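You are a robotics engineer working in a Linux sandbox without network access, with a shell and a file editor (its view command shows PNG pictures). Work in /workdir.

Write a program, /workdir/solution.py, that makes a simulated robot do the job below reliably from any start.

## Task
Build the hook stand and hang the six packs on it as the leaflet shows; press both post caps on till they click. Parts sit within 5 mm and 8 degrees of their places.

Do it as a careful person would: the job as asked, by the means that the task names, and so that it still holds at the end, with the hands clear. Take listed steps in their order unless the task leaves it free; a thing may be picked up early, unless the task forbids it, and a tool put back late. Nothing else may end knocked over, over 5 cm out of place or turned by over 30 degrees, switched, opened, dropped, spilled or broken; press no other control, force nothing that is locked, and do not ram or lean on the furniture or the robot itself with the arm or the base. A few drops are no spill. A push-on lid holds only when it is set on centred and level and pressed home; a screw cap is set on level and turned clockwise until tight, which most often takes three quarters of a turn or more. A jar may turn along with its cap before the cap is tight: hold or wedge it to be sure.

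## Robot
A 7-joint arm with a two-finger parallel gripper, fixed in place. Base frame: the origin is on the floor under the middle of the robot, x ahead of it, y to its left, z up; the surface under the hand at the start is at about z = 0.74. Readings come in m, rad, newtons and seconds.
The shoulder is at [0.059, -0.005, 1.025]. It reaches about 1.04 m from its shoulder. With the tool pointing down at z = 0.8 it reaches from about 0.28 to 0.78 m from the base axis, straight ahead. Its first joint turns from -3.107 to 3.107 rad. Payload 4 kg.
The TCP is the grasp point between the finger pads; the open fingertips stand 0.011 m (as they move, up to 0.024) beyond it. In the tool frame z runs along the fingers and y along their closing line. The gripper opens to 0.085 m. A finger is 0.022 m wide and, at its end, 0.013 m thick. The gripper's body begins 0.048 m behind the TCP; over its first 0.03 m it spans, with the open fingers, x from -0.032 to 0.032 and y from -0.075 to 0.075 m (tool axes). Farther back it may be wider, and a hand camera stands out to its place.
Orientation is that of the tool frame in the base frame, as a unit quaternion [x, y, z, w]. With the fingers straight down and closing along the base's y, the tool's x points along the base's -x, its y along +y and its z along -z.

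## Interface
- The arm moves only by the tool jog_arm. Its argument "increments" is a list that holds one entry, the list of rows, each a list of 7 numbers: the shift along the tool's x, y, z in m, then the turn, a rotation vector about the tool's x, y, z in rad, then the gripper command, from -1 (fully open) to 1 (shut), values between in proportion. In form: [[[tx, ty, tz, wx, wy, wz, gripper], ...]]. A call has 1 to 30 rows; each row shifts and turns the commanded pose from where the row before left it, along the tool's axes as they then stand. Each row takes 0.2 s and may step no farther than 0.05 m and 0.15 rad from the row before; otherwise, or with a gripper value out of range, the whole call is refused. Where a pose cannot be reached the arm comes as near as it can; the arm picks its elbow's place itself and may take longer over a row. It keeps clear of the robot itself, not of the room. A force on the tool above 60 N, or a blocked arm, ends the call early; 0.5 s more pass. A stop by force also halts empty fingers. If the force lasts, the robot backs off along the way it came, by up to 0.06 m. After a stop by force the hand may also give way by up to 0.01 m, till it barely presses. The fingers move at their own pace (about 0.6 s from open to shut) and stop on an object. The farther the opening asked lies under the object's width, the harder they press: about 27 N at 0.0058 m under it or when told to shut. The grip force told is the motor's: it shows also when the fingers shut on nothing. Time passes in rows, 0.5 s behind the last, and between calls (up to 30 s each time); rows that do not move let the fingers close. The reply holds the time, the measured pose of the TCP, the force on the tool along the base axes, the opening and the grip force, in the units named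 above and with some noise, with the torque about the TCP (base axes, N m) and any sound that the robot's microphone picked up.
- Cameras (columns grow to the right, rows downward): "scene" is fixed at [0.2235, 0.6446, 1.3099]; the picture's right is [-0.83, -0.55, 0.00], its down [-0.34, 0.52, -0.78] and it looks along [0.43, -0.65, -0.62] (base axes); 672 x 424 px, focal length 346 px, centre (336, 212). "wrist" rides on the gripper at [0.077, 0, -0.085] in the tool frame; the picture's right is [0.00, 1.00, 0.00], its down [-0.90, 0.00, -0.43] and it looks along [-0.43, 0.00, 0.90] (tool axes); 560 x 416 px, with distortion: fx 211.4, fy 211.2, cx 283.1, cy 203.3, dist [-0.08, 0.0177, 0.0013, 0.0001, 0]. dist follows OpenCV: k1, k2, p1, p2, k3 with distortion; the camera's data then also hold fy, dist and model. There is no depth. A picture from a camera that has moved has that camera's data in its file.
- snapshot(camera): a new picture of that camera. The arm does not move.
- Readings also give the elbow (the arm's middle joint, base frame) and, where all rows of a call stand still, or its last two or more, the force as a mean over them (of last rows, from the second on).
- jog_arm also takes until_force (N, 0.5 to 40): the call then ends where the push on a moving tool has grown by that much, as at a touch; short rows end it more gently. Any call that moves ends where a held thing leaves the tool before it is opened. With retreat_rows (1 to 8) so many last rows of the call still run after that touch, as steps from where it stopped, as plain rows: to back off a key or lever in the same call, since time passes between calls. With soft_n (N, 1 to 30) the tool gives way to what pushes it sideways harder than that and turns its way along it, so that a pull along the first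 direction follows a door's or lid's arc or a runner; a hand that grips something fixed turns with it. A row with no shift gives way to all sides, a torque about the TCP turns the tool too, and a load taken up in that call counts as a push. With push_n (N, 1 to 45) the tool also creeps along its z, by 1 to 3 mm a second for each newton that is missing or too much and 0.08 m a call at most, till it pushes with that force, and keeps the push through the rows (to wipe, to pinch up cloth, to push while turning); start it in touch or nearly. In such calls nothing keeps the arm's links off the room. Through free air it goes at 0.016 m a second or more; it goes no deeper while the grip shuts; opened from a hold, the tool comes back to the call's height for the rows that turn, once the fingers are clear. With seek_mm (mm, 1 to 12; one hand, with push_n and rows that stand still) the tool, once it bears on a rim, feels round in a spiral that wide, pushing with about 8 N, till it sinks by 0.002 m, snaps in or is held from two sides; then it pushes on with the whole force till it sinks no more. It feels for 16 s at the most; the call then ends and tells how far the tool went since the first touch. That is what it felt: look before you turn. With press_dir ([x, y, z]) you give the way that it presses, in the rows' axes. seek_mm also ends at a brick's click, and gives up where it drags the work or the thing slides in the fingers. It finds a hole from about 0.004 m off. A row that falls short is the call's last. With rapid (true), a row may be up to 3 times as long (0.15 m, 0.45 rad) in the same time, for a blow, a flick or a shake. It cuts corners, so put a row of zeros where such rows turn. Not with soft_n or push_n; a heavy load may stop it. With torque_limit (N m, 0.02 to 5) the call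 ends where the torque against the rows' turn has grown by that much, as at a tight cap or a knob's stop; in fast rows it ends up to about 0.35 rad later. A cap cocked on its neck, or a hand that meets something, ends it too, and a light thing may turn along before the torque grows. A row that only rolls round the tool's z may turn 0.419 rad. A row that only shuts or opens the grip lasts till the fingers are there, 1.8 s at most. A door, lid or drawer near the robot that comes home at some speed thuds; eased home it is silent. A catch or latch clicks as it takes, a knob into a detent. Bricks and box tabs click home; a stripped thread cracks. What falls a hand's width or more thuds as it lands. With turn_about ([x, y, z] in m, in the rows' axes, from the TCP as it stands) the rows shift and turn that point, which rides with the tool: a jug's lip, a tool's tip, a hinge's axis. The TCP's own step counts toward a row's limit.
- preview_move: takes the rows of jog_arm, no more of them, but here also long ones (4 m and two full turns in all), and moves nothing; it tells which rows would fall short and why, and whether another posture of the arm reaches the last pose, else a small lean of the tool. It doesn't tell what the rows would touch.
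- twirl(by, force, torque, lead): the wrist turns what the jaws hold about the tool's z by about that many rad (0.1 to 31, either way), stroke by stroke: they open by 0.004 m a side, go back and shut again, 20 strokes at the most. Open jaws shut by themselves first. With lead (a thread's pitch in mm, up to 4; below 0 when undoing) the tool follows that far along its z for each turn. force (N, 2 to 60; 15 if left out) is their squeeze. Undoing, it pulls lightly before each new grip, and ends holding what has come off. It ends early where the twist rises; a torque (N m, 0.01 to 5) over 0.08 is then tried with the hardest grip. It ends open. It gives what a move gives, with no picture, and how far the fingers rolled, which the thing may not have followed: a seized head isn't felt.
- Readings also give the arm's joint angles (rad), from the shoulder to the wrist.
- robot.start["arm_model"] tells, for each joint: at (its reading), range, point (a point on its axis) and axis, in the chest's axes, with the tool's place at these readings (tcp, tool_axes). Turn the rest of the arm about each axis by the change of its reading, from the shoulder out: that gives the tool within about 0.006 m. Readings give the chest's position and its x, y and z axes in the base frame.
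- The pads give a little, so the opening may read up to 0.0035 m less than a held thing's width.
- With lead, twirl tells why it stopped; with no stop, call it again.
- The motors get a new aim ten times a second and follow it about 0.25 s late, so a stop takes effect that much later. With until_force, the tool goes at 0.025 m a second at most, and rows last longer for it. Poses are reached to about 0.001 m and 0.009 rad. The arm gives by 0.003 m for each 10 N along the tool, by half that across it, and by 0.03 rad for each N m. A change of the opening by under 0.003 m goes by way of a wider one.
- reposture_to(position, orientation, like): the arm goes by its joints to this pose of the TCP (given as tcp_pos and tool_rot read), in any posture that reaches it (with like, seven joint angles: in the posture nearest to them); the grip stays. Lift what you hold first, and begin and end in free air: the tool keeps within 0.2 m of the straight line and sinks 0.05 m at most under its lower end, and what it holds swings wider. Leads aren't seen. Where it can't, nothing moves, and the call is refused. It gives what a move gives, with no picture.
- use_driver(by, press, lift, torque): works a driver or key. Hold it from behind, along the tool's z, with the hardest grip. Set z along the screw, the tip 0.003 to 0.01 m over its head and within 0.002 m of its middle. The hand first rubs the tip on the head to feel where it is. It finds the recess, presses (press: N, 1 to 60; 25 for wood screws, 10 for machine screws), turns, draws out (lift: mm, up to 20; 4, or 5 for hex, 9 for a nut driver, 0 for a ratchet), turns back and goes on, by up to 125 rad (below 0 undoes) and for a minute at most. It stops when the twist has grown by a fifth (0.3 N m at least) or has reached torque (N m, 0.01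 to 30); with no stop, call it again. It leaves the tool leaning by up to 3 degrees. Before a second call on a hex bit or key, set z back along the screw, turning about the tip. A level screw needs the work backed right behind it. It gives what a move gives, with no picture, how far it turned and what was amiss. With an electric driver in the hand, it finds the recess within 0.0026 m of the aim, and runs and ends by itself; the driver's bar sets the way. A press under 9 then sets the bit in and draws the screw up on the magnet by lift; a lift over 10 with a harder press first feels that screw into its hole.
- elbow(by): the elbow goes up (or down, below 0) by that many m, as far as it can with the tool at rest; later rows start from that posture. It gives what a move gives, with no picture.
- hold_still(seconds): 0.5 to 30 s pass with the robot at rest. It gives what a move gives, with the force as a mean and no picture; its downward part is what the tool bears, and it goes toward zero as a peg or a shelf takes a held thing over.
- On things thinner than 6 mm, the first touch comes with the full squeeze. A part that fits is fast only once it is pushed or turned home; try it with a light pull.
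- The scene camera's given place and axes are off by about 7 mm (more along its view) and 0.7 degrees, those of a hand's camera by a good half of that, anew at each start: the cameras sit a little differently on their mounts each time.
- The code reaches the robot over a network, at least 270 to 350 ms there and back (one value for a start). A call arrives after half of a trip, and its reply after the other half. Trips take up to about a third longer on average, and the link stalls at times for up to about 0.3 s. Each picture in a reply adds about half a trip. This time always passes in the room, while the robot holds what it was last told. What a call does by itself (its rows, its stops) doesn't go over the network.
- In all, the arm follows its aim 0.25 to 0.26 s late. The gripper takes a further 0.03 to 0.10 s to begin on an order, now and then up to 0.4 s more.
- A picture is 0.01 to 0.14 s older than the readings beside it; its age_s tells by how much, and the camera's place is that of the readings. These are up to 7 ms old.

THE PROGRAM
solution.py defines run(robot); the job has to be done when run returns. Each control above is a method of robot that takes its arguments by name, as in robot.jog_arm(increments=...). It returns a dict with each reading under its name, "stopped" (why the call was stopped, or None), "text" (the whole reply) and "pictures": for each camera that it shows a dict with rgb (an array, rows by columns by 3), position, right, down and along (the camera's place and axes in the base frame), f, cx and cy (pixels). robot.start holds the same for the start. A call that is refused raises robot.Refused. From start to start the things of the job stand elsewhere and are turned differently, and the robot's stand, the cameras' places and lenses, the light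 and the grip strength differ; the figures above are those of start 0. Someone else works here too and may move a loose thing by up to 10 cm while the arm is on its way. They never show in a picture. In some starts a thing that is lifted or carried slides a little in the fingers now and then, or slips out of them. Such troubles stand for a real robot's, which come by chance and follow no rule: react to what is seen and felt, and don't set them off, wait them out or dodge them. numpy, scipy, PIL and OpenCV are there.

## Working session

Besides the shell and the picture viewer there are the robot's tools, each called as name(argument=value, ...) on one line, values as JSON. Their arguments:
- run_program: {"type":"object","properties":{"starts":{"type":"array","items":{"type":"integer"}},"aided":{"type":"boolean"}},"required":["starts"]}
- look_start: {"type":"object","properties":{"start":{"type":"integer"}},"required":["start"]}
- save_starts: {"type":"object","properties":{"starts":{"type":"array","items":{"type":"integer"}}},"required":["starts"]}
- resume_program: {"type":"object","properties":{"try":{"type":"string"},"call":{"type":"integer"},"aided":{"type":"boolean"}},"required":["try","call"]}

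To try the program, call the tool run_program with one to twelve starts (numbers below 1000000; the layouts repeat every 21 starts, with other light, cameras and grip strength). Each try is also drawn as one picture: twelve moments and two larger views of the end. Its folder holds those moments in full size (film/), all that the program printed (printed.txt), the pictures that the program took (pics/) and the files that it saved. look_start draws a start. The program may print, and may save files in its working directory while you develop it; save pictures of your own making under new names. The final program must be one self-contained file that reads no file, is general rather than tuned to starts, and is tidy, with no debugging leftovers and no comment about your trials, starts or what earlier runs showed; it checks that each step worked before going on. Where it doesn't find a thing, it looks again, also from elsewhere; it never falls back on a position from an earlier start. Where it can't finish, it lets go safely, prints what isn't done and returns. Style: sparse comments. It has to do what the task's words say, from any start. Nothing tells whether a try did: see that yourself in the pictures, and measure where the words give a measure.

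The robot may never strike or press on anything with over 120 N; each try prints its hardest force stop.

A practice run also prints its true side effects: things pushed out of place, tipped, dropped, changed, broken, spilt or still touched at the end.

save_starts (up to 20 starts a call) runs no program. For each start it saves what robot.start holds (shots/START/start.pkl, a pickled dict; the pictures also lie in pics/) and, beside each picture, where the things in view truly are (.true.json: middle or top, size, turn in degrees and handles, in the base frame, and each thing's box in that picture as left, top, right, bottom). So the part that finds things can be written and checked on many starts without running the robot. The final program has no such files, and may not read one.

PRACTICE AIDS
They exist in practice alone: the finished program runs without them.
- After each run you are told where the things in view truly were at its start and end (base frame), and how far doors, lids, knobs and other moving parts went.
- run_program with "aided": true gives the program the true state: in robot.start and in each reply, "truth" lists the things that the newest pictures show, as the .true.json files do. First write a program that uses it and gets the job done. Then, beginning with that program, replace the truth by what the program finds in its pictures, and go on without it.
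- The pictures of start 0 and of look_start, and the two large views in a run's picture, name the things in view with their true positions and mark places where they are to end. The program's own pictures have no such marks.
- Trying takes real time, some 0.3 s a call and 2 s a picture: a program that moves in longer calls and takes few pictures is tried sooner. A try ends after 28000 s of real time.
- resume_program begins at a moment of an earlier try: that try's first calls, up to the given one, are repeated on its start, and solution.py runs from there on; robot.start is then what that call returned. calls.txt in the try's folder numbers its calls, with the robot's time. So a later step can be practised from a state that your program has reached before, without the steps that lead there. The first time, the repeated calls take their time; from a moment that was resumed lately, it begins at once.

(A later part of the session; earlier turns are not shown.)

```bash
cd /workdir && cat src/c_vision.py
```

```text
# ---------------------------------------------------------------- pictures

def soft(x, edge, width):
    return np.clip((x - edge) / width + 0.5, 0, 1)


# For each colour: a plain contrast that falls at its border, and how surely a pixel has it.
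CONTRAST = {
    'blue': lambda r, g, b: b - r,
    'green': lambda r, g, b: g - (r + r + b) / 3,
    'orange': lambda r, g, b: r - g,
    'red': lambda r, g, b: 0.7 * r - g,
    'yellow': lambda r, g, b: (g - b) * 0.8,
    'dark': lambda r, g, b: -(r + g) / 2,
    'wood': lambda r, g, b: (r - b) - 0.25 * r,
}
MATCH = {
    'blue': lambda r, g, b: soft((b - r) / (b + 15), 0.27, 0.2) * soft((b - g) / (b + 15), 0.15, 0.15),
    'green': lambda r, g, b: soft((g - np.maximum(r, b)) / (g + 15), 0.15, 0.16),
    'orange': lambda r, g, b: soft((r - g - 0.6 * (g - b)) / (r + 15), 0.135, 0.08) * soft((g - b) / (r + 15), 0.12, 0.08),
    'blue print': lambda r, g, b: soft((b - r) / (b + 15), 0.12, 0.12),
    'green print': lambda r, g, b: soft((g - r) / (g + 15), 0.04, 0.08) * soft((g - b) / (g + 15), 0.05, 0.06),
    'orange print': lambda r, g, b: soft((r - g) / (r + 15), 0.16, 0.1) * soft((r - g) / (np.abs(r - b) + 4), 0.5, 0.08),
    'red': lambda r, g, b: soft((r - g) / (r + 15), 0.42, 0.2) * (1 - soft((g - b) / (r + 15), 0.14, 0.08)),
    'yellow': lambda r, g, b: soft((g - b - 1.5 * np.maximum(r - g, 0)) / (g + 15), 0.27, 0.12)
    * soft((r - g + 0.2 * (g - b)) / (g + 15), -0.05, 0.06),
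    'dark': lambda r, g, b: (1 - soft(r, 95, 40)) * (1 - soft(np.abs(r - b) + np.abs(r - g), 42, 20)),
    'slate': lambda r, g, b: (1 - soft(r, 140, 40)) * (1 - soft(np.abs(r - b) + np.abs(r - g), 18, 14)),
    'wood': lambda r, g, b: soft((r - b) / (r + 10), 0.3, 0.12) * (1 - soft(np.abs((r - g) / (r + 10) - 0.21), 0.15, 0.06)),
    'paper': lambda r, g, b: soft(b / (r + 1), 0.89, 0.05) * soft(g, 95, 40),
}
VIVID = ('blue', 'green', 'orange', 'red', 'yellow')
HANDS = {}
RANDOM = np.random.default_rng(0)


def hand_shape(opening):
    key = int(round(opening))
    if key not in HANDS:
        HANDS[key] = Shape(hand_solids(key), step=0, patch=0)
    return HANDS[key]


class Lens:
    """What is learnt about the hand camera: how it really sits, its colour gains and what the fingers hide."""

    def __init__(self):
        self.fix, self.gain, self.hidden = np.eye(4), np.ones(3, np.float32), {}


class Picture:
    def __init__(self, data, lens, opening=85.0):
        self.raw, self.lens, self.opening = np.ascontiguousarray(data['rgb'], np.uint8), lens, opening
        self.given = pose(data['position'], axes_from(data['along'], np.array(data['right'])))
        self.focal = np.array([data['f'], data.get('fy', data['f'])])
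        self.middle = np.array([data['cx'], data['cy']])
        self.dist = np.array(data.get('dist', np.zeros(5)), float)

    @property
    def T(self):
        return self.given @ self.lens.fix

    @property
    def tool(self):
        return self.given @ inv(MOUNT)

    def channels(self, blur):
        return cv2.split(cv2.GaussianBlur(self.raw * self.lens.gain, (0, 0), blur))

    @functools.lru_cache(12)
    def contrast(self, colour):
        rgb = self.raw * self.lens.gain
        return CONTRAST[colour](*cv2.split(rgb)) if colour else rgb

    @functools.lru_cache(120)
    def shows(self, colour):
        return np.uint8(255 * MATCH[colour](*self.channels(0.6)))

    def match(self, *colours):
        return np.maximum.reduce([self.shows(colour) for colour in colours]) / np.float32(255)

    def chrome(self):
        """Bare metal mirrors the ceiling, so it shows as narrow streaks that are bluer than the bench."""
        r, g, b = self.channels(0.7)
        blue = (b + 8) / (0.6 * r + 0.4 * g + 8)
        width = int(np.clip(self.focal[0] * 0.011 / (self.T[2, 3] - TABLE), 4, 20)) * 2 + 1
        around, dim = (cv2.morphologyEx(v, cv2.MORPH_OPEN, np.ones((width, width), np.uint8)) for v in (blue, g))
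        on_bench = soft(blue - around, 0.03 + 0.3 * np.maximum(0.86 - around, 0), 0.04) * soft(blue, 0.72, 0.1)
        return np.maximum(on_bench * soft(g, 95, 30), soft(g / (dim + 10), 1.45, 0.3) * soft(blue, 0.92, 0.06) * soft(g, 85, 30))

    def evidence(self, colour):
        """From 1 where a pixel has the colour to -1 where it has not; 0 where something may stand in front."""
        match = self.chrome() if colour == 'chrome' else self.match(colour)
        own = colour.split()[0]
        if own != colour:
            width = int(np.clip(self.focal[0] * 0.012 / (self.T[2, 3] - TABLE - 0.03), 3, 30)) * 2 + 1
            match = np.maximum(cv2.morphologyEx(match, cv2.MORPH_CLOSE, np.ones((width, width), np.uint8)), 0.4 * self.match('paper'))
        front = self.match(*[c for c in VIVID + ('dark',) * (own in ('wood', 'paper')) if c != own])
        front = cv2.dilate(front, np.ones((3, 3))) * (1 - match * (colour in VIVID))
        return (2 * match - 1) * self.clear * (1 - front)

    def pixels(self, points):
        T = self.T
        return self.project(*np.moveaxis((points - T[:3, 3]) @ T[:3, :3], -1, 0))

    def project(self, x, y, z):
        scale = 1 / np.maximum(z, 1e-3)
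        x, y = x * scale, y * scale
        rr = np.minimum(x * x + y * y, 9)
        k1, k2, p1, p2, k3, fx, fy, cx, cy = np.r_[self.dist, self.focal, self.middle].tolist()
        gain = 1 + rr * (k1 + rr * (k2 + rr * k3)) + 2 * (p1 * y + p2 * x)
        uv = np.stack([(x * gain + p2 * rr) * fx + cx, (y * gain + p1 * rr) * fy + cy], -1)
        uv[rr >= 9] = -1e4
        return uv

    def rays(self, uv):
        flat = cv2.undistortPointsIter((np.reshape(uv, (-1, 1, 2)) - self.middle) / self.focal, np.eye(3), self.dist,
                                       None, None, (3, 20, 1e-8))[:, 0]
        return unit(np.c_[flat, np.ones(len(flat))])

    @staticmethod
    def sample(image, uv, outside=0.0):
        flat = uv.reshape(-1, 2).astype(np.float32)
        grid = np.resize(flat, (-(-len(flat) // 1024), 1024, 2))
        out = cv2.remap(image, grid, None, cv2.INTER_LINEAR, borderValue=(outside,) * 3)
        return out.reshape((-1,) + image.shape[2:])[:len(flat)].reshape(uv.shape[:-1] + image.shape[2:])

    @property
    def clear(self):
        """1 where the hand does not hide the room."""
        key = round(self.opening / 2) * 2
        if key not in self.lens.hidden:
            h, w = self.raw.shape[:2]
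            uv = np.mgrid[:h // 4, :w // 4][::-1].reshape(2, -1).T * 4 + 1.5
            eye = MOUNT @ self.lens.fix
            free = ~bulk(*hand_shape(key).solids[:12]).blocks(eye[:3, 3], apply(eye, self.rays(uv)), 2.5 * MM)
            self.lens.hidden[key] = cv2.resize(free.reshape(h // 4, w // 4).astype(np.float32), (w, h))
        return self.lens.hidden[key]

    def in_frame(self, uv, border=3):
        h, w = self.raw.shape[:2]
        return (uv[..., 0] > border) & (uv[..., 0] < w - 1 - border) & (uv[..., 1] > border) & (uv[..., 1] < h - 1 - border)

    def hides(self, points, others=()):
        eye = self.T[:3, 3]
        hidden = self.sample(self.clear, self.pixels(points)) < 0.999 if len(points) else np.zeros(0, bool)
        if hidden.any():
            back = inv(self.tool)
            hidden[hidden] = hand_shape(self.opening).blocks(apply(back, eye + 0.01 * self.T[:3, 2]), apply(back, points[hidden]), 1 * MM, 0)
        rays = unit(points - eye)
        for shape, T in others:
            to = apply(T, shape.centre) - eye
            near = to @ to - (rays @ to) ** 2 < (shape.radius + 2 * MM) ** 2
            if near.any():
                back = inv(T)
                hidden[near] |= shape.blocks(apply(back, eye), apply(back, points[near]), 1 * MM, 3 * MM)
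        return hidden


# ---------------------------------------------------------------- fitting shapes to pictures

def edge_profiles(shape, colour, T, pic, steps, others):
    """The shape's visible edge points, how each shifts across its edge in the picture as it moves, and
    how strong an edge the picture has at the given pixel offsets from it."""
    colour = colour if colour in CONTRAST else None
    eye = apply(inv(T), pic.T[:3, 3])
    sight = shape.edge - eye
    front_a, front_b = (shape.side_a * sight).sum(1) < 0, (shape.side_b * sight).sum(1) < 0
    rim = (front_a != front_b) & ~shape.mark
    crease = front_a & front_b & shape.sharp & ~shape.mark & (colour is None)
    keep = np.nonzero(rim | crease | shape.mark & ((shape.side_a * unit(sight)).sum(1) < -0.2))[0]
    keep = keep[pic.in_frame(pic.pixels(apply(T, shape.edge[keep])))]
    across = np.cross(unit(sight[keep]), shape.along[keep])
    wide = np.linalg.norm(across, axis=1) > 0.25
    keep, across = keep[wide], unit(across[wide])
    out = np.where(shape.mark[keep, None], shape.side_b[keep], shape.side_a[keep] + shape.side_b[keep])
    across *= np.sign((across * out).sum(1))[:, None]
    local = shape.edge[keep]
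    seen = ~shape.blocks(eye, local, -0.1 * MM) & ~pic.hides(apply(T, local), others)
    if colour:
        seen &= shape.mark[keep] | ~shape.blocks(eye, local + across * 1.5 * MM, short=-1)
    points, keep, across = apply(T, local[seen]), keep[seen], across[seen] @ T[:3, :3].T
    if not len(points):
        return points, points, np.zeros((0, len(steps)), np.float32)
    uv = pic.pixels(points)
    slope = np.stack([pic.pixels(points + d * 1e-5) - uv for d in np.eye(3)], -1) / 1e-5
    tangent = unit(np.einsum('nij,nj->ni', slope, shape.along[keep] @ T[:3, :3].T))
    normal = tangent[:, ::-1] * [1, -1]
    normal *= np.sign(np.einsum('ni,nij,nj->n', normal, slope, across))[:, None]
    spots = uv[:, None] + steps[:, None] * normal[:, None]
    profile = sum(pic.sample(pic.contrast(colour), spots + side * tangent[:, None]) for side in (-1, 0, 1)) / 3
    rise = ndimage.gaussian_filter1d(profile, 1.2, axis=1, order=1, mode='nearest') * 2
    response = np.maximum(-rise, 0) if colour else np.sqrt((rise ** 2).mean(2))
    return points, np.einsum('ni,nij->nj', normal, slope), response * pic.in_frame(spots, 2)


def pixel_steps(span):
    return np.arange(-np.ceil(span) - 2, np.ceil(span) + 2.1, 0.5, dtype=np.float32)


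def edge_matches(shape, colour, T, pic, span, others=()):
    """Like edge_profiles, but gives the offset and the firmness of the best edge within span pixels."""
    steps = pixel_steps(span)
    points, slope, response = edge_profiles(shape, colour, T, pic, steps, others)
    before, here, after, steps = response[:, :-2], response[:, 1:-1], response[:, 2:], steps[1:-1]
    peak = (here >= before) & (here > after) & (np.abs(steps) <= span)
    merit = (peak * here) ** (1.0 if colour in CONTRAST else 0.5) * np.exp(-(steps / span) ** 2)
    i, k = np.arange(len(points)), merit.argmax(1)
    a, b, c = before[i, k], here[i, k], after[i, k]
    offset = steps[k] + 0.25 * np.clip((a - c) / np.minimum(a - 2 * b + c, -1e-6), -1, 1)
    return points, slope, offset, soft(b, 4, 5) * (merit[i, k] > 0)


def motion_rows(points, slope, T):
    g, p = slope @ T[:3, :3], apply(inv(T), points)
    return np.c_[g, np.cross(p, g)]


def robust_step(J, offset, weight, span, stiffness, pull, stops=None):
    """The motion that best explains the offsets; stops are rows and gaps that may not fall below zero."""
    x, scale, pressed = np.zeros(J.shape[1]), span, False
    rows, gaps = stops or (np.zeros((0, len(x))), np.zeros(0))
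    for _ in range(5):
        w = weight / (1 + ((offset - J @ x) / scale) ** 2) ** 2
        pressed = pressed | (gaps + rows @ x < -0.3 * MM)
        firm = rows.T * pressed * 3e8 / max(pressed.sum(), 1)
        x = np.linalg.solve((J.T * w) @ J + firm @ rows + np.diag(stiffness), (J.T * w) @ offset - firm @ gaps + pull)
        scale = max(scale * 0.7, 0.7)
    return x


def best_overlay(J, response, steps, sigma, stops):
    """The motion, of about sigma at most, that lays the edge points best on the picture's edges."""
    merit = (response / (response + 5)).astype(np.float32)
    first = np.arange(len(J))[:, None] * len(steps)
    J, rows, gaps = (J * sigma * 2).astype(np.float32), stops[0] * sigma, stops[1][:, None]
    found = []
    for _ in range(3):
        mean, spread = np.zeros(6), np.eye(6)
        for blur in np.geomspace(steps[-1] / 3, 0.5, 9):
            eased = cv2.GaussianBlur(cv2.dilate(merit, np.ones((1, 2 * int(blur) + 1))), (0, 1), 1.5 * blur)
            x = RANDOM.multivariate_normal(mean, spread, 200, method='cholesky').T
            k = np.clip(J @ x.astype(np.float32) + len(steps) / 2, 0, len(steps) - 1).astype(np.intp)
            score = eased.take(first + k).mean(0) - 0.004 * (x ** 2).sum(0) - 25 * np.maximum(-gaps - rows @ x, 0).max(0, initial=0)
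            best = x[:, np.argsort(-score)[:20]]
            mean, spread = best.mean(1), 0.85 * np.cov(best) + 0.2 * spread
        found.append((score.max(), mean * sigma))
    return max(found, key=lambda f: f[0])[1]


def fit(looks, T, pics, loose, frame=None, others=(), ground=None, reach=0):
    """Refines the pose T by the edges in the pictures; gives it and the share of its edges that were found.

    loose says in mm and degrees, along the axes of frame, how far the pose may well be off. With reach, a search
    over that many pixels comes first. ground gives the points of a pose that may not sink and their room below.
    """
    T, frame = (untwist(twist(A)) for A in (T, T if frame is None else frame))
    start, count = T, 0
    rel, sigma = inv(T) @ frame, np.array(loose) * np.repeat([MM, DEG], 3)
    for k, span in enumerate([reach] * bool(reach) + [3, 2, 2]):
        F, wide = T @ rel, reach and k == 0
        found = [edge_profiles(shape, colour, T, pic, pixel_steps(span), others) if wide else
                 edge_matches(shape, colour, T, pic, span, others) for shape, colour in looks for pic in pics]
        if sum(len(f[0]) for f in found) < 8:
            return start, 0.0
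        points, slope, *seen = (np.concatenate(f) for f in zip(*found))
        feet, gaps = ground(T) if ground else (np.zeros((0, 3)), np.zeros(0))
        J, stops = motion_rows(points, slope, F), (motion_rows(feet, np.tile(Z, (len(feet), 1)), F), gaps)
        if wide:
            some = slice(None, None, len(J) // 500 + 1)
            x = best_overlay(J[some], seen[0][some], pixel_steps(span), sigma, stops)
        else:
            x = robust_step(J, *seen, span * 0.6, 6 / sigma ** 2, 6 / sigma ** 2 * twist(inv(F) @ frame), stops)
        T, count = F @ untwist(x) @ inv(rel), max(count, len(J))
    slack = np.maximum(1, 0.6 * MM * np.linalg.norm(slope, axis=1))
    return T, float(seen[1] @ np.exp(-((seen[0] - J @ x) / slack) ** 2)) / count


def calibrate(lens, things, pics):
    """Finds how the hand camera sits, from things that lie flat on the table, seen from many sides."""
    poses = [T for _, T in things]
    for span in (8, 6, 4, 3, 2, 2, 2):
        blocks, offsets, weights = [], [], []
        for k, (looks, _) in enumerate(things):
            for (shape, colour), pic in itertools.product(looks, pics):
                points, slope, offset, firmness = edge_matches(shape, colour, poses[k], pic, span)
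                J = np.zeros((len(points), 6 + 6 * len(things)))
                J[:, :6] = -motion_rows(points, slope, pic.T)
                J[:, 6 + 6 * k:12 + 6 * k] = motion_rows(points, slope, poses[k])
                blocks.append(J), offsets.append(offset), weights.append(firmness)
        stiff = 6 / np.r_[3 * MM, 3 * MM, 6 * MM, [0.4 * DEG] * 3, [1, 1, 0.5 * MM, 0.1 * DEG, 0.1 * DEG, 1] * len(things)] ** 2
        error = np.concatenate([twist(inv(lens.fix))] + [
            twist(inv(T) @ pose([*T[:2, 3], TABLE]) @ rot(Z, heading(T[:3, 0]))) for T in poses])
        x = robust_step(*map(np.concatenate, (blocks, offsets, weights)), span * 0.6, stiff, stiff * error)
        lens.fix = lens.fix @ untwist(x[:6])
        poses = [T @ untwist(d) for T, d in zip(poses, x[6:].reshape(-1, 6))]
    lens.hidden.clear()
    return poses


def balance(lens, pics, points, floor=0.0):
    """Sets the camera's colour gains so that the bench at the points comes out in its usual beige.

    floor is the share of the points that may show the darker floor instead.
    """
    rgb = []
    for pic in pics:
        uv = pic.pixels(points)
        seen = pic.in_frame(uv) & (pic.sample(pic.clear, uv) > 0.99)
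        rgb.append(pic.sample(cv2.blur(pic.raw.astype(np.float32), (3, 3)), uv)[seen])
    rgb = np.concatenate(rgb) + 1
    hue = np.log(rgb[:, [0, 2]] / rgb[:, [1]])
    plain = (np.abs(hue - [0.1, -0.1]) < 0.25).all(1) & (rgb.max(1) < 250) & (rgb.min(1) > 55)
    if plain.sum() < 50:
        return
    plain &= rgb[:, 1] >= np.quantile(rgb[plain, 1], floor)
    rgb, hue = rgb[plain], hue[plain]
    counts, reds, blues = np.histogram2d(*hue.T, 50, ((-0.15, 0.35), (-0.35, 0.15)))
    counts = ndimage.gaussian_filter(counts, 1.5) * np.exp(-((blues[:-1] + 0.17) / 0.17) ** 2)
    i, j = np.unravel_index(counts.argmax(), counts.shape)
    bench = np.linalg.norm(hue - [reds[i] + 0.005, blues[j] + 0.005], axis=1) < 0.035
    lens.gain = (np.array([190, 180, 160]) / np.median(rgb[bench], 0)).astype(np.float32)
    Picture.contrast.cache_clear()
    Picture.shows.cache_clear()
```

```bash
cd /workdir && cat src/a_geom.py src/b_models.py; cat tmp/dev.py
```

```text
"""Builds the hook stand and hangs the six packs on it as the leaflet shows."""
import contextlib
import functools
import itertools

import cv2
import numpy as np
from scipy import ndimage
from scipy.sparse import csgraph
from scipy.spatial import ConvexHull
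from scipy.spatial.transform import Rotation

MM = 1e-3
DEG = np.pi / 180
X, Y, Z = np.eye(3)
TABLE = 0.74


# ---------------------------------------------------------------- poses

def unit(v):
    v = np.asarray(v, float)
    return v / np.maximum(np.linalg.norm(v, axis=-1, keepdims=True), 1e-12)


def pose(p=(0, 0, 0), R=np.eye(3)):
    p, R = np.asarray(p, float), np.asarray(R, float)
    T = np.zeros(np.broadcast_shapes(p.shape[:-1], R.shape[:-2]) + (4, 4))
    T[..., :3, :3], T[..., :3, 3], T[..., 3, 3] = R, p, 1
    return T


def turn(vector):
    return Rotation.from_rotvec(vector).as_matrix()


def rot(axis, angle):
    return pose(R=turn(np.multiply.outer(angle, axis)))


def at(x=0.0, y=0.0, z=0.0):
    """A shift given in millimetres."""
    return pose(np.array([x, y, z]) * MM)


def inv(T):
    R = np.swapaxes(T[..., :3, :3], -1, -2)
    return pose(-(R @ T[..., :3, 3:])[..., 0], R)


def apply(T, points):
    points = np.asarray(points, float)
    if points.ndim == 1:
        return T[..., :3, :3] @ points + T[..., :3, 3]
    return points @ np.swapaxes(T[..., :3, :3], -1, -2) + T[..., None, :3, 3]


def shifted(T, d):
    return pose(d) @ T


def lifted(T, mm):
    return shifted(T, Z * mm * MM)


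def twist(T):
    return np.r_[T[:3, 3], Rotation.from_matrix(T[:3, :3]).as_rotvec()]


def untwist(x):
    return pose(x[..., :3], turn(x[..., 3:]))


def apart(A, B):
    x = twist(inv(A) @ B)
    return np.linalg.norm(x[:3]), np.linalg.norm(x[3:])


def heading(v):
    return np.arctan2(v[..., 1], v[..., 0])


def axes_from(z, x):
    z = unit(z)
    x = unit(x - z * (z @ x))
    return np.array([x, np.cross(z, x), z]).T


def between(A, B, n):
    """The n poses that lead evenly from A to B."""
    s = np.arange(1, n + 1)[:, None] / n
    x = twist(inv(A) @ B)
    return A @ untwist(s * x)


# ---------------------------------------------------------------- shapes (given in millimetres)

class Solid:
    """A convex piece: its faces as half-spaces, and its edges with the faces that meet there."""

    def __init__(self, corners):
        self.corners = np.asarray(corners, float).reshape(-1, 3) * MM
        hull = ConvexHull(self.corners)
        eq = hull.equations
        same = (eq[:, :3] @ eq[:, :3].T > 1 - 1e-7).argmax(1)
        self.planes = eq[np.unique(same)]
        self.triangles, self.normals = self.corners[hull.simplices], eq[:, :3]
        self.edges = [(*self.corners[np.delete(hull.simplices[i], k)], eq[i, :3], eq[j, :3])
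                      for i, row in enumerate(hull.neighbors) for k, j in enumerate(row) if same[i] < same[j]]
        self.outline = np.concatenate([np.linspace(a, b, 2 + int(np.linalg.norm(b - a) / 0.04)) for a, b, _, _ in self.edges])


def box(x, y, z):
    span = [v if isinstance(v, tuple) else (-v, v) for v in (x, y, z)]
    return Solid(list(itertools.product(*span)))


def rod(points, radii, sides=20):
    """A round piece with the given radii at the given points of its axis."""
    points = np.array(points, float)
    angle = np.arange(sides) * 2 * np.pi / sides
    ring = np.c_[np.cos(angle), np.sin(angle)] @ axes_from(points[-1] - points[0], X)[:, :2].T * 1.005
    return Solid(points[:, None] + ring * np.reshape(radii, (-1, 1, 1)))


def upright(x, y, heights, radii):
    return rod([(x, y, z) for z in heights], radii)


def slab(half, outline, x=0):
    return Solid([(x + s * half, y, z) for s in (-1, 1) for y, z in outline])


class Shape:
    """A set of solids with points along their edges and over their faces.

    Marks are printed edges: (point, point, face normal, way out of the part's colour).
    """

    def __init__(self, solids, marks=(), step=2.5, patch=6.0, paint=None):
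        self.solids = solids
        self.planes = np.concatenate([s.planes for s in solids])
        self.first = np.cumsum([0] + [len(s.planes) for s in solids[:-1]])
        self.corners = np.concatenate([s.corners for s in solids])
        self.centre = (self.corners.min(0) + self.corners.max(0)) / 2
        self.radius = np.linalg.norm(self.corners - self.centre, axis=1).max()
        if step:
            self._sample_edges(marks, step * MM)
        if patch:
            self._sample_faces(patch * MM, paint)

    def depth(self, points):
        return np.maximum.reduceat(points @ self.planes[:, :3].T + self.planes[:, 3], self.first, axis=1)

    def _sample_edges(self, marks, step):
        rows = []
        lines = [(k, *e) for k, s in enumerate(self.solids) for e in s.edges]
        for k, a, b, n, m in lines + [(-1, np.array(a) * MM, np.array(b) * MM, n, m) for a, b, n, m in marks]:
            count = max(1, round(np.linalg.norm(b - a) / step))
            rows += [np.r_[a + (b - a) * (i + 0.5) / count, unit(b - a), n, m, k] for i in range(count)]
        rows = np.array(rows)
        depth = self.depth(rows[:, :3])
        depth[np.arange(len(rows)), rows[:, 12].astype(int)] = 1
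        rows = rows[(depth.min(1) > 0.1 * MM) | (rows[:, 12] < 0)]
        self.edge, self.along, self.side_a, self.side_b = np.split(rows[:, :12], 4, axis=1)
        self.mark = rows[:, 12] < 0
        self.sharp = (self.side_a * self.side_b).sum(1) < 0.8

    def _sample_faces(self, patch, paint):
        rows = []
        for k, s in enumerate(self.solids):
            area = np.linalg.norm(np.cross(*np.swapaxes(s.triangles[:, 1:] - s.triangles[:, :1], 0, 1)), axis=1) / 2
            count = max(4, round(area.sum() / patch ** 2))
            i = np.arange(count) + 0.5
            face = np.searchsorted(np.cumsum(area), i / count * area.sum())
            u, v = np.sqrt(i * 0.7548777 % 1)[:, None], (i * 0.5698403 % 1)[:, None]
            a, b, c = np.swapaxes(s.triangles[face], 0, 1)
            p = a * (1 - u) + u * (b * (1 - v) + c * v)
            depth = self.depth(p)
            depth[:, k] = 1
            rows.append(np.c_[p, s.normals[face] * area.sum() / count][depth.min(1) > 0.1 * MM])
        self.skin, self.skin_area = np.split(np.concatenate(rows), 2, axis=1)
        self.tint = paint(self.skin / MM, unit(self.skin_area)) if paint else np.ones(len(self.skin))

    def blocks(self, eye, points, grow=0.0, short=1.5 * MM):
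        """Which of the sight lines from eye to the points pass through the shape."""
        ray = points - eye
        rate = ray @ self.planes[:, :3].T
        rate[np.abs(rate) < 1e-12] = 1e-12
        t = -(self.planes[:, :3] @ eye + self.planes[:, 3] - grow) / rate
        enter = np.maximum.reduceat(np.where(rate < 0, t, 0), self.first, axis=1)
        leave = np.minimum.reduceat(np.where(rate > 0, t, np.inf), self.first, axis=1)
        return ((enter < leave) & (enter < 1 - short / np.linalg.norm(ray, axis=1)[:, None])).any(1)


def ring_marks(centre, radius, normal, sides=16):
    R = axes_from(normal, X)
    angle = np.arange(2 * sides + 1) * np.pi / sides
    way = np.c_[np.cos(angle), np.sin(angle)] @ R[:, :2].T
    points = np.array(centre) + way * radius / np.cos(np.pi / sides)
    return [(points[i], points[i + 2], normal, -way[i + 1]) for i in range(0, 2 * sides, 2)]


POST_X, POST_Y, PLATE, SOCKET_TOP = 128, 40, 6, 46
POST_Z, BAR_Z, CAP_Z, CLIP_Z, PACK_Z = 8, 157, 191, 159, 79
POST_LENGTH, SHOULDER = 194, 150
NOTCH_FLOOR, CLIP_DEPTH = 24, 22
HOLE_Z, HOLE_RADIUS, ROD_RADIUS = 83, 7, 2.5
ROD = np.array([[0, -6.4, 8], [0, -88.4, 8], [0, -100.5, 15]])

BASE = Shape([box(150, 75, (0, PLATE))] + [upright(s * POST_X, POST_Y, (PLATE, SOCKET_TOP), 15) for s in (-1, 1)],
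             step=5, patch=0)
STRIP = Shape([box(135, (-69, -47), (PLATE - 0.1, PLATE))], step=5, patch=8)
POST = Shape([upright(0, 0, (0, SHOULDER), 8), upright(0, 0, (SHOULDER, POST_LENGTH - 5, POST_LENGTH), (5, 5, 3))], step=4)
BAR = Shape([box(117, 3, (0, NOTCH_FLOOR))] + [upright(s * POST_X, 0, (0, 30), 11.5) for s in (-1, 1)]
            + [Solid([(x, y, z) for y in (-3, 3) for x, z in
                      ((a, NOTCH_FLOOR), (b, NOTCH_FLOOR), (a + 2, 29), (b - 2, 29))])
               for a, b in ((-119, -91), (-69, -51), (-29, -11), (11, 29), (51, 69), (91, 119))], step=4)
CAP = Shape([upright(0, 0, (0, 16, 20), (11, 11, 7))], patch=4)
HOOK = Shape([slab(9.5, [(s * 6.4, 0), (s * 5.6, 0), (s * 3.4, 4), (s * 3.4, CLIP_DEPTH), (s * 6.4, CLIP_DEPTH)])
              for s in (-1, 1)]
             + [box(9.5, 6.4, (CLIP_DEPTH, 25)), box(9.5, 3, (25, 41)),
                rod(ROD[:2], ROD_RADIUS), rod(ROD[1:], ROD_RADIUS)], step=2, patch=4)
PACK = Shape([box(25, 10, (0, 66)), box(25, 1, (66, 98))],
             [m for s in (-1, 1) for m in ring_marks((0, s, HOLE_Z), HOLE_RADIUS, s * Y)
              + [((-24, s * 10, z), (24, s * 10, z), s * Y, way) for z, way in ((18, Z), (46, -Z))]],
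             paint=lambda p, n: 1.0 - (np.abs(n[:, 1]) > 0.9) * ((p[:, 2] < 66) | (np.hypot(p[:, 0], p[:, 2] - HOLE_Z) < HOLE_RADIUS)))
PRINT = Shape([box(25, 10, (0, 66))], step=0, patch=9, paint=lambda p, n: 0.8 * (np.abs(n[:, 1]) > 0.9))
SIGN = Shape([box(95, 2, (47, 97))] + [box((x - w, x + w), d, z) for x in (-40, 40)
                                       for w, d, z in ((10, 6.4, (0, 25)), (6, 3, (25, 47)))], step=0)
SIGN_FACE = Shape([box(95, 2, (47, 97))], [((-94, 2 * s, z), (94, 2 * s, z), s * Y, way) for s in (-1, 1) for z, way in ((83, Z), (97, -Z))],
                  step=4, patch=8, paint=lambda p, n: 1.0 - (np.abs(n[:, 1]) > 0.9) * (p[:, 2] > 83))
BAR_IN_PLACE = Shape([Solid(s.corners / MM + (0, POST_Y, BAR_Z)) for s in BAR.solids], step=4, patch=0)
CAPS_IN_PLACE = Shape([Solid(CAP.corners / MM + (x, POST_Y, CAP_Z)) for x in (-POST_X, POST_X)], patch=0)
PLATE_FACE = Shape([box(150, (-45, 75), (0, PLATE))], step=0, patch=14)


def bulk(*solids):
    return Shape(solids, step=0, patch=0)


TRAY_FACE = Shape([box(160, 115, (0, 8))], step=8, patch=25)
TRAY = bulk(box(160, 115, (0, 8)), box((127, 133), 106, (8, 48)), *[box((x - 2, x + 2), 110, (8, 12)) for x in (-41, -68, -111, -139)])
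RACK = bulk(box((-95, 145), (165, 275), (0, 12)), *[box((x - 4, x + 4), (163, 277), (8, 64)) for x in range(-75, 126, 50)])
SHELVES = bulk(box((-75, 160), (310, 800), (0, 450)), box((-175, -75), (335, 800), (0, 300)), box((230, 450), (345, 800), (0, 300)))
NEXT_BENCH = bulk(box((-220, 700), (-1500, -830), (0, 70)))
BOARD_FACE = Shape([box(160, 100, (0, 8))], step=8, patch=25)
HOLDERS = [at(x, -62, 8) for x in (40, 120)]
BOARD = bulk(box(160, 100, (0, 8)), box(62, (2, 8), (8, 34)), *[upright(x, 70, (8, 34), 5) for x in (-128, 128)],
             *[upright(x, -62, (8, 34), 13) for x in (40, 120)])


def on_sheet(y, up, **options):
    return Shape([Solid([(0.45 * s + d, v, 0.893 * s) for v in y for s in up for d in (0, 0.5)])], **options)


PANEL = on_sheet((-168, -32), (13, 83), step=5, patch=10)
MARGIN = on_sheet((-25, 40), (5, 90), step=0, patch=14)
LEAFLET = bulk(Solid([(x, y, z) for y in (-213, 213) for x, z in ((-4, 0), (128, 270), (195, 0))]))
GROUND = bulk(box(3000, 3000, (-100, 0)))


def finger_tip(opening):
    """How far the fingertips stand beyond the TCP, in mm, at an opening in mm."""
    return np.sqrt(57.5 ** 2 - (opening / 2 - 5.7) ** 2) - 33


def link(half, a, b, r):
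    angle = np.arange(8) * np.pi / 4
    return slab(half, [(y + r * np.cos(t), z + r * np.sin(t)) for y, z in (a, b) for t in angle])


MOUNT = pose(np.array([77, 0, -84.6]) * MM, axes_from([-0.4303, 0, 0.9027], Y))


def hand_solids(opening):
    a, tip = opening / 2, finger_tip(opening)
    finger = [slab(11, [(a, tip), (a + 8, tip), (a + 13, tip - 5), (a + 13, tip - 38), (a, tip - 38)]),
              slab(14, [(a + 2, tip - 36), (a + 14, tip - 30), (a + 32, tip - 49), (a + 28, tip - 57), (a + 2, tip - 50)]),
              link(19.5, (13.2, -77.5), (a + 7.5, tip - 45), 7.5),
              link(14, (62, -89.5), (68, -39), 6.5), link(11, (30.6, -83.5), (62, -89.5), 7)]
    camera = Solid(apply(MOUNT, box(18, 22, (-28, -1)).corners) / MM)
    return (finger + [Solid(s.corners * [1, -1, 1] / MM) for s in finger]
            + [box(30, 38, (-100, -56)), rod([(0, 0, -85), (0, 0, -150)], (38, 44), 12), camera,
               box((35, 80), 22, (-135, -108)), box((40, 82), 46, (-190, -135)), box((-58, -35), 20, (-135, -95))])

import sys,glob,pickle,json,time,os
import numpy as np,cv2
for f in sorted(glob.glob('/workdir/src/*.py')): exec(compile(open(f).read(),f,'exec'))
BASE_LOOKS=[(BASE,'dark'),(STRIP,'yellow')]
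def tpose(t,shape):
    R=rot(Z,t['yaw']*DEG); return pose(t['centre'])@R@pose(-shape.centre)
def load(run):
    d=pickle.load(open(glob.glob(f'/workdir/runs/{run}/data.pkl')[0],'rb'))
    L=Lens(); P=[Picture(x['pic'],L,x['opening']*1000) for x in d['data']]
    ms=np.array([twist(inv(MOUNT)@inv(x['tool'])@p.given) for x,p in zip(d['data'],P)]); L.mount=MOUNT@untwist(ms.mean(0)); L.ms=ms
    return d,L,P
def draw(im,pic,shape,T,s=1,col=(255,0,255),colour=None,off=(0,0)):
    pts,sl,o,st=edge_matches(shape,colour,T,pic,2)
    for (u,v),q in zip((pic.pixels(pts)+.5-off)*s-.5,st): cv2.circle(im,(int(u*16),int(v*16)),12,col if q>.1 else (0,255,255),-1,16,4)
def wire(im,pic,solids,T,s=1,col=(255,0,255),off=(0,0)):
    for so in solids:
        for a,b,n,m in so.edges:
            if n@m>0.9: continue
            uv=(pic.pixels(apply(T,np.linspace(a,b,8)))+.5-off)*s-.5; uv=uv[(np.abs(uv)<4000).all(1)]
            if len(uv)>1: cv2.polylines(im,[(uv*16).astype(np.int32)],False,col,1,16,4)
def big(pic,s): return cv2.resize(pic.raw,None,fx=s,fy=s,interpolation=cv2.INTER_CUBIC)
def crop(pic,items,size=400,pad=1.3,wires=False,gamma=1):
    sh,T=items[0][:2]; uv=pic.pixels(apply(T,sh.corners)); uv=uv[(np.abs(uv)<2000).all(1)]
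    if not len(uv): return np.zeros((size,size,3),np.uint8)
    c=(uv.min(0)+uv.max(0))/2; w=min(max(np.ptp(uv,axis=0).max()*pad,30),560); s=size/w; off=c-w/2
    im=cv2.warpAffine(pic.raw,np.array([[s,0,(.5-off[0])*s-.5],[0,s,(.5-off[1])*s-.5]]),(size,size),flags=cv2.INTER_CUBIC)
    if gamma!=1: im=(255*(im/255.)**gamma).astype(np.uint8)
    for it in items:
        if wires or not hasattr(it[0],'edge'): wire(im,pic,it[0].solids,it[1],s,off=off)
        else: draw(im,pic,it[0],it[1],s,colour=it[2] if len(it)>2 else None,off=off)
    return im
def tile(ims,n,f='/workdir/tmp/a.png'):
    h=max(i.shape[0] for i in ims); w=max(i.shape[1] for i in ims); M=np.zeros((-(-len(ims)//n)*h,n*w,3),np.uint8)
    for k,i in enumerate(ims): M[k//n*h:k//n*h+i.shape[0],k%n*w:k%n*w+i.shape[1]]=i
    cv2.imwrite(f,M[:,:,::-1])
def fpic(f,L=None,op=85):
    j=json.load(open(f.replace('.png','.json'))); j['rgb']=cv2.imread(f)[:,:,::-1]; return Picture(j,L or Lens(),op)
np.set_printoptions(suppress=True,precision=3,linewidth=170)
RUNS=(0,1,2,3,5,7,10,14,15,17,18,20)
def things(d):
    th={}
    for tl in [d['truth']]+[x['truth'] for x in d['data']]:
        for t in tl:
            for k in th:
                if k[0]==t['name'] and np.linalg.norm(np.array(k[1])-t['centre'])<0.006: break
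            else: th[t['name'],tuple(t['centre'])]=t
    return list(th.values())
COL={'rim block pack':'blue','drain powder pack':'orange','camphor tablet pack':'green'}
def prep(n,cal=True):
    d,L,P=load(f'007_start{n}'); th=things(d)
    B=[tpose(t,BASE) for t in th if 'base' in t['name']][0]
    balance(L,P,Area(dict(pickle.load(open(f'/workdir/tmp/found{n}.pkl','rb')))['tray'],(-0.2, 0.18), (-0.76, -0.12)).points(3))
    f=f'/workdir/tmp/fix{n}.pkl'
    if cal:
        if not os.path.exists(f):
            B,=calibrate(L,[(BASE_LOOKS,B)],[p for p in P if np.linalg.norm(p.T[:3,3]-B[:3,3])<.56]); pickle.dump((L.fix,B),open(f,'wb'))
        L.fix,B=pickle.load(open(f,'rb'))
    return d,L,P,th,B
NAME={'base':'hook stand base','post':'stand post','bar':'notched bar','cap':'post cap','hook':'display hook','sign':'header sign',**{v:k for k,v in COL.items()}}
def err(kind,T,th):
    c=apply(T,kind.body.centre); ts=[t for t in th if t['name']==NAME[kind.name]]
    if not ts: return '?'
    t=min(ts,key=lambda t:np.linalg.norm(c-t['centre'])); e=(c-t['centre'])*1000
    if np.linalg.norm(e)>40: return 'FALSE'+str((c*1000).round().astype(int))
    return f"{e[0]:.0f},{e[1]:.0f},{e[2]:.0f} t{np.arccos(np.clip(T[2,2],-1,1))/DEG:.0f}/{t['tilt']:.0f}"
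def zoom(p,c,mm,size,img=None):
    uv=p.pixels(np.array([c]))[0]; w=211*mm*MM/np.linalg.norm(p.T[:3,3]-c); s=size/w; off=uv-w/2
    img=np.clip(p.raw*p.lens.gain,0,255).astype(np.uint8) if img is None else img
    return cv2.warpAffine(img,np.array([[s,0,(.5-off[0])*s-.5],[0,s,(.5-off[1])*s-.5]]),(size,size),flags=cv2.INTER_CUBIC),s,off
note=lambda *a,**k:None
class Rec:
    def __init__(s,run):
        s.d=pickle.loads(b''.join(open(f,'rb').read() for f in sorted(glob.glob(f'/workdir/runs/{run}/rec*.p[ak]*')))); s.calls,s.events=s.d['calls'],s.d['events']
        for f in glob.glob(f'/workdir/runs/{run}/pics*.bin'):
            with open(f,'rb') as h, contextlib.suppress(EOFError):
                while True: k,p=pickle.load(h); s.calls[k][2]['pictures']=p
        s.snaps=[k+1 for k,c in enumerate(s.calls) if c[0]=='snapshot']; s.L=Lens(); s.cache={}
        e=s.events[-1]; s.L.fix,s.L.gain=e['fix'],e['gain']
    def pic(s,k):
        if k not in s.cache:
            r=s.calls[k-1][2]; p=dict(list(r['pictures'].values())[0]); p['rgb']=cv2.imdecode(p['rgb'],1)
            s.cache[k]=Picture(p,s.L,s.calls[k-2][2].get('opening',.085)*1000); s.cache[k].truth=r.get('truth'); s.cache[k].k=k
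        return s.cache[k]
    def before(s,call,n): return [s.pic(k) for k in s.snaps if k<=call][-n:]
    def ev(s,what,name=None): return [e for e in s.events if e['what']==what and (name is None or e['part'] and e['part'][0]==name)]
    def th(s,pics=None): return things(dict(truth=[],data=[dict(truth=p.truth or []) for p in pics or [s.pic(k) for k in s.snaps[:16]]]))
def col(p): return np.clip(p.raw*p.lens.gain,0,255).astype(np.uint8)
def restore(R,e):
    class F: start=R.d['start']; Refused=RuntimeError
    j=Job(F); j.arm.lens=R.L; R.L.fix,R.L.gain=e['fix'],e['gain']
    j.top=e.get("top",e["stand"]); j.stand,j.tray,j.board,j.leaflet=e['stand'],e['tray'],e['board'],e['leaflet']; j.set_fixtures()
    for name,T,s,h,*l in e['parts']:
        p=Part(KINDS[name],T,last=l[0] if l else None); j.parts.append(p)
        if s is not None: p.slot=j.slots[s]; p.slot.part=p; p.slot.done=True
        if h: j.held=p; j.arm.load=e['load'] if e['load'] is None else (p.kind.body,e['load'])
    j.arm.T,j.arm.q=e['T'],np.array(e['q']); j.arm.opening=[c[2]['opening'] for c in R.calls[:e['call']] if 'opening' in c[2]][-1]*1000
    return j
def calls(R,a,b,F=np.eye(4)):
    for k in range(a,b+1):
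        n,kw,r=R.calls[k-1]
        if 'tcp_pos' not in r: print(k,n,r.get('refused','')); continue
        T=inv(F)@pose(r['tcp_pos'],Rotation.from_quat(r['tool_rot']).as_matrix())
        print(k,n[:6],len(kw['increments'][0]) if 'increments' in kw else '',{a:b for a,b in kw.items() if a not in('increments','position','orientation','like','press_dir','seconds')} or '',f"{r['time_s']:.0f}s",(T[:3,3]*1000).round(1),'z',T[:3,2].round(2),'x',T[:3,0].round(2),'F',r['contact_force'],'op',round(r['opening']*1000,1),(r['stopped'] or '')[:40],r.get('heard') or '')
def tr(R,k,name):
    return [(np.round(np.array(t['centre'])*1000).tolist(),t['tilt'],t['yaw']) for t in R.calls[k-1][2].get('truth') or [] if t['name']==NAME[name]]
```

```bash
cd /workdir && cat tmp/lr.sh; cat tmp/t68.py; grep -n -E "TROUBLE|STAGED|!!|^[0-9]+ .* end" runs/016_start122/log.txt | cut -c1-170
```

```text
#!/bin/bash
# lr.sh run a b [width]
awk -v a=$2 -v b=$3 '($1+0>=a && $1+0<=b) || ($1+0==0 && p) {print; p=1; next} {p=0}' /workdir/runs/$1/log.txt | sed 's/stopped in row \([0-9]*\): the force on the tool changed[^[]*/STOP\1 /; s/ c[0-9]* w[0-9]*//; s/\(\.[0-9]\)[0-9][0-9]\([] ]\)/\1\2/g' | cut -c1-${4:-150}
exec(open('tmp/dev.py').read())
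def hist(R,name,a=0,b=9999,F=np.eye(4)):
    last=None
    for k in R.snaps:
        if not a<=k<=b: continue
        t=[(apply(inv(F),np.array(c)*MM)*1000).round().astype(int).tolist()+[ti] for c,ti,y in tr(R,k,name)]
        new=[x for x in t if last is None or all(np.abs(np.subtract(x,y)).max()>6 for y in last)]
        if new: print('  ',name,k,new)
        last=(last or [])+new
if __name__=='__main__':
  for n in (123,119,109,118):
    R=Rec(f'016_start{n}'); e=R.ev('survey')[0]; print(n); hist(R,'post',57,420,e['tray']); hist(R,'base',0,420,e['tray'])
56:177 387s c48 w6 STAGED cap [49.3 -393.0 299.3] 
57:178 393s c48 w6 TROUBLE the part left the fingers None 
77:251 542s c61 w8 !! reposture_to thud the held thing left the tool; the commanded pose is now the measured one 
78:251 542s c61 w8 TROUBLE the part left the fingers the held thing left the tool; the commanded pose is now the measured one 
89:286 620s c67 w9 !! reposture_to thud the held thing left the tool; the commanded pose is now the measured one 
90:286 620s c67 w9 TROUBLE the part left the fingers the held thing left the tool; the commanded pose is now the measured one 
104:329 723s c79 w10 STAGED sign [32.5 -547.4 300.4] 
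105:330 728s c79 w10 TROUBLE the part left the fingers None 
114:352 775s c88 w11 TROUBLE there is no room for the hand None 
133:401 882s c109 w13 TROUBLE the fingers did not get hold of the part None 
140:420 924s c117 w13 TROUBLE the fingers did not get hold of the part None 
147:439 970s c126 w14 TROUBLE the fingers did not get hold of the part None 
154:458 1015s c137 w15 TROUBLE the fingers did not get hold of the part None 
156:464 1024s c137 w15 end MB 554 
```

```bash
cd /workdir && tmp/lr.sh 016_start122 165 470 165
```

```text
165 364s inspect cap 0.83 0.82  <err 1.1,0.3,0.0 t0/0>
165 364s plan cap 1.12 10 False 36 0.21 
170 373s pick cap 10 0.76 [0.1 2.0] [0.0 -0.0 -0.0 0.3 0.3 -6.1]  <err 1.2,0.3,-0.0 t0/0>
175 381s grip None 22 22.00 22.20 [-0.2 0.6 -0.3] [0.0 -0.2 -0.8 3.5 3.4 -0.2] 
177 387s STAGED cap [49.3 -393.0 299.3] 
178 393s TROUBLE the part left the fingers None 
186 408s candidate cap 0.81 [0.5 0.2 0.7] 
193 424s inspect cap 0.79 0.65  <err 1.6,0.0,-0.0 t90/90>
193 424s review 
193 424s site cap 0.14 0.14 
193 424s --- a post cap 
201 445s inspect cap 0.86 0.86  <err 1.5,0.4,-0.0 t0/0>
201 445s plan cap 1.20 3 False 36 0.25 
206 454s pick cap 3 0.88 [0.1 0.4] [-0.1 0.0 0.0 -0.6 -0.4 -0.4]  <err 1.3,0.4,-0.0 t0/0>
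211 462s grip None 22 21.60 22.40 [0.0 -0.4 1.2] [0.6 0.3 -0.2 2.5 -3.7 1.1] 
216 472s in hand 0.90 0.90 [0.0 -0.0 0.0 0.1 -0.0 0.0]  <err 1.7,0.4,-0.2 t0/0>
216 472s stand 0.88 0.27 [0.1 0.1 -0.0 -0.0 0.0 0.1] 
218 477s in 0 False [1.4 1.3 3.5 -7.7 10.2 2.9] [-0.2 -0.1 14.5] True 
231 502s sight cap 0.83 1.05 0.58 [0.6 -0.2 -0.8 -9.5 3.3 -0.0]  <err 0.9,0.1,-0.4 t1/0>
231 502s --- a post cap 
239 518s inspect cap 0.83 0.65  <err 1.5,0.0,-0.3 t90/90>
239 518s neighbour sign 0.87 1.30  <err 1.6,-0.3,-0.0 t1/0>
239 518s plan cap 4.71 35 False 36 0.21 
244 528s pick cap 35 0.88 [0.2 15.6] [0.0 -0.0 -0.0 -14.4 -20.1 -8.8]  <err 1.7,0.1,-0.1 t89/90>
249 536s grip None 22 20.80 21.30 [-0.6 0.0 1.9] [-0.3 -0.3 -0.8 1.6 4.4 -2.2] 
251 542s !! reposture_to thud the held thing left the tool; the commanded pose is now the measured one 
251 542s TROUBLE the part left the fingers the held thing left the tool; the commanded pose is now the measured one 
259 554s candidate cap 0.53 [0.5 0.2 0.7] 
267 569s inspect cap 0.59 0.52  <err 1.5,0.3,0.3 t92/90>
267 569s review 
267 569s site cap 0.08 0.08 
267 569s --- a post cap 
275 586s inspect cap 0.63 0.56  <err 1.7,0.5,0.2 t91/90>
275 586s neighbour sign 0.91 1.42  <err 1.8,-0.3,-0.3 t1/0>
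275 586s plan cap 5.07 33 False 36 0.20 
280 604s pick cap 33 0.56 [0.5 15.4] [-0.3 0.5 0.2 -20.5 4.7 8.5]  <err 1.8,0.3,1.0 t90/90>
284 611s grip None 22 21.30 21.40 [0.1 -0.6 0.5] [-0.4 0.3 0.1 6.1 6.1 -0.1] 
286 620s !! reposture_to thud the held thing left the tool; the commanded pose is now the measured one 
286 620s TROUBLE the part left the fingers the held thing left the tool; the commanded pose is now the measured one 
295 636s candidate cap 0.68 [0.5 0.2 0.7] 
302 655s inspect cap 0.49 0.55  <err 1.4,-0.2,3.6 t13/90>
302 655s review 
302 655s --- a post cap 
310 678s inspect cap 0.57 0.71  <err 0.9,-0.0,0.5 t87/90>
310 678s neighbour sign 0.87 2.73  <err 1.3,0.4,2.6 t1/0>
310 678s blocked cap inf sign 
317 702s inspect sign 0.84 0.84  <err 0.9,-0.6,-0.0 t0/0>
317 702s neighbour cap 0.65 0.43  <err 0.5,-0.3,0.6 t87/90>
317 702s move sign False 
317 702s plan sign 2.14 7 True 195 0.00 
322 710s pick sign 7 0.99 [0.2 2.2] [-0.0 -0.9 -0.0 -10.1 -0.9 0.4]  <err 1.2,-0.9,-0.0 t1/0>
327 718s grip None 4 4.00 18.50 [0.4 0.3 -0.2] [0.6 -0.9 -0.6 -1.8 -0.8 -1.6] 
329 723s STAGED sign [32.5 -547.4 300.4] 
330 728s TROUBLE the part left the fingers None 
338 744s candidate sign 0.85 [0.5 0.2 0.7] 
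345 761s inspect sign 0.82 0.82  <err 1.2,-0.8,0.4 t0/0>
345 761s review 
345 761s site sign 0.05 0.05 
345 761s --- a post cap 
352 775s inspect cap 0.65 0.50  <err 2.3,-0.2,-0.0 t90/90>
352 775s neighbour sign 0.88 0.53  <err 1.5,-0.3,0.5 t1/0>
352 775s blocked cap inf None 
352 775s TROUBLE there is no room for the hand None 
353 782s review 
353 782s --- a post cap 
360 795s inspect cap 0.70 0.50  <err 2.1,-0.1,0.0 t91/90>
360 795s neighbour sign 0.88 0.59  <err 1.2,-0.2,0.5 t1/0>
360 795s blocked cap inf sign 
366 814s inspect sign 0.70 0.70  <err 1.4,-0.3,0.4 t0/0>
366 814s neighbour cap 0.71 0.26  <err 2.0,0.2,-0.0 t90/90>
366 814s move sign False 
366 814s plan sign 2.14 7 True 195 0.00 
371 822s pick sign 7 0.98 [0.1 2.2] [-0.0 0.1 0.0 2.9 0.2 0.9]  <err 1.4,-0.3,0.4 t0/0>
375 829s grip None 4 3.90 17.70 [-0.1 -0.6 0.3] [-0.3 -0.2 0.1 0.0 0.0 -1.5] 
380 837s in hand 0.97 0.97 [-0.0 -0.1 0.0 -0.2 -1.3 -1.6]  <err 1.0,-0.8,0.5 t0/0>
382 843s set down STOP9 [-0.3 -0.2 0.2 -4.7 1.6 4.3] 
385 847s --- a post cap 
392 860s inspect cap 0.80 0.66  <err 1.9,0.2,0.0 t91/90>
392 860s plan cap 8.23 33 False 36 0.19 
396 873s pick cap 33 0.63 [0.5 20.8] [-0.1 -0.2 -0.1 -13.7 -6.1 5.4]  <err 2.1,0.1,-0.0 t90/90>
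399 879s grip None 22 26.70 21.60 [-0.7 1.4 1.8] [-0.2 -0.2 -0.8 -1.0 2.6 -2.4] 
401 882s TROUBLE the fingers did not get hold of the part None 
402 883s review 
402 883s --- a post cap 
410 899s inspect cap 0.71 0.45  <err 1.5,-0.6,-0.0 t90/90>
410 899s plan cap 8.45 32 False 36 0.23 
415 916s pick cap 32 0.76 [0.2 7.5] [-0.0 -0.0 0.1 2.0 13.5 0.0]  <err 1.3,-0.6,-0.0 t90/90>
418 922s grip None 22 26.50 22.10 [-0.4 0.0 0.8] [-0.1 -0.3 0.1 0.9 -0.9 0.3] 
420 924s TROUBLE the fingers did not get hold of the part None 
421 926s review 
421 926s --- a post cap 
430 945s inspect cap 0.70 0.65  <err 0.9,-0.2,-0.2 t91/90>
430 945s plan cap 10.13 33 False 36 0.19 
434 961s pick cap 33 0.54 [0.2 2.4] [-0.2 0.0 -0.1 -10.8 18.8 0.4]  <err 0.9,-0.3,-0.0 t90/90>
437 966s grip None 22 27.00 21.30 [-0.8 -0.9 0.7] [-0.2 -0.4 -0.1 -0.9 3.3 -2.2] 
439 970s TROUBLE the fingers did not get hold of the part None 
440 971s review 
440 971s --- a post cap 
448 987s inspect cap 0.72 0.59  <err 1.1,-0.0,-0.2 t91/90>
448 987s plan cap 10.55 32 False 36 0.23 
453 1007s pick cap 32 0.79 [0.3 16.9] [0.3 -0.0 -0.0 -4.2 -13.9 2.5]  <err 1.0,-0.1,-0.2 t91/90>
456 1013s grip None 22 26.90 21.50 [-0.3 -0.6 -0.5] [0.0 -0.3 -0.2 -2.0 -1.2 -0.6] 
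458 1015s TROUBLE the fingers did not get hold of the part None 
459 1017s review 
464 1024s end MB 554 
```

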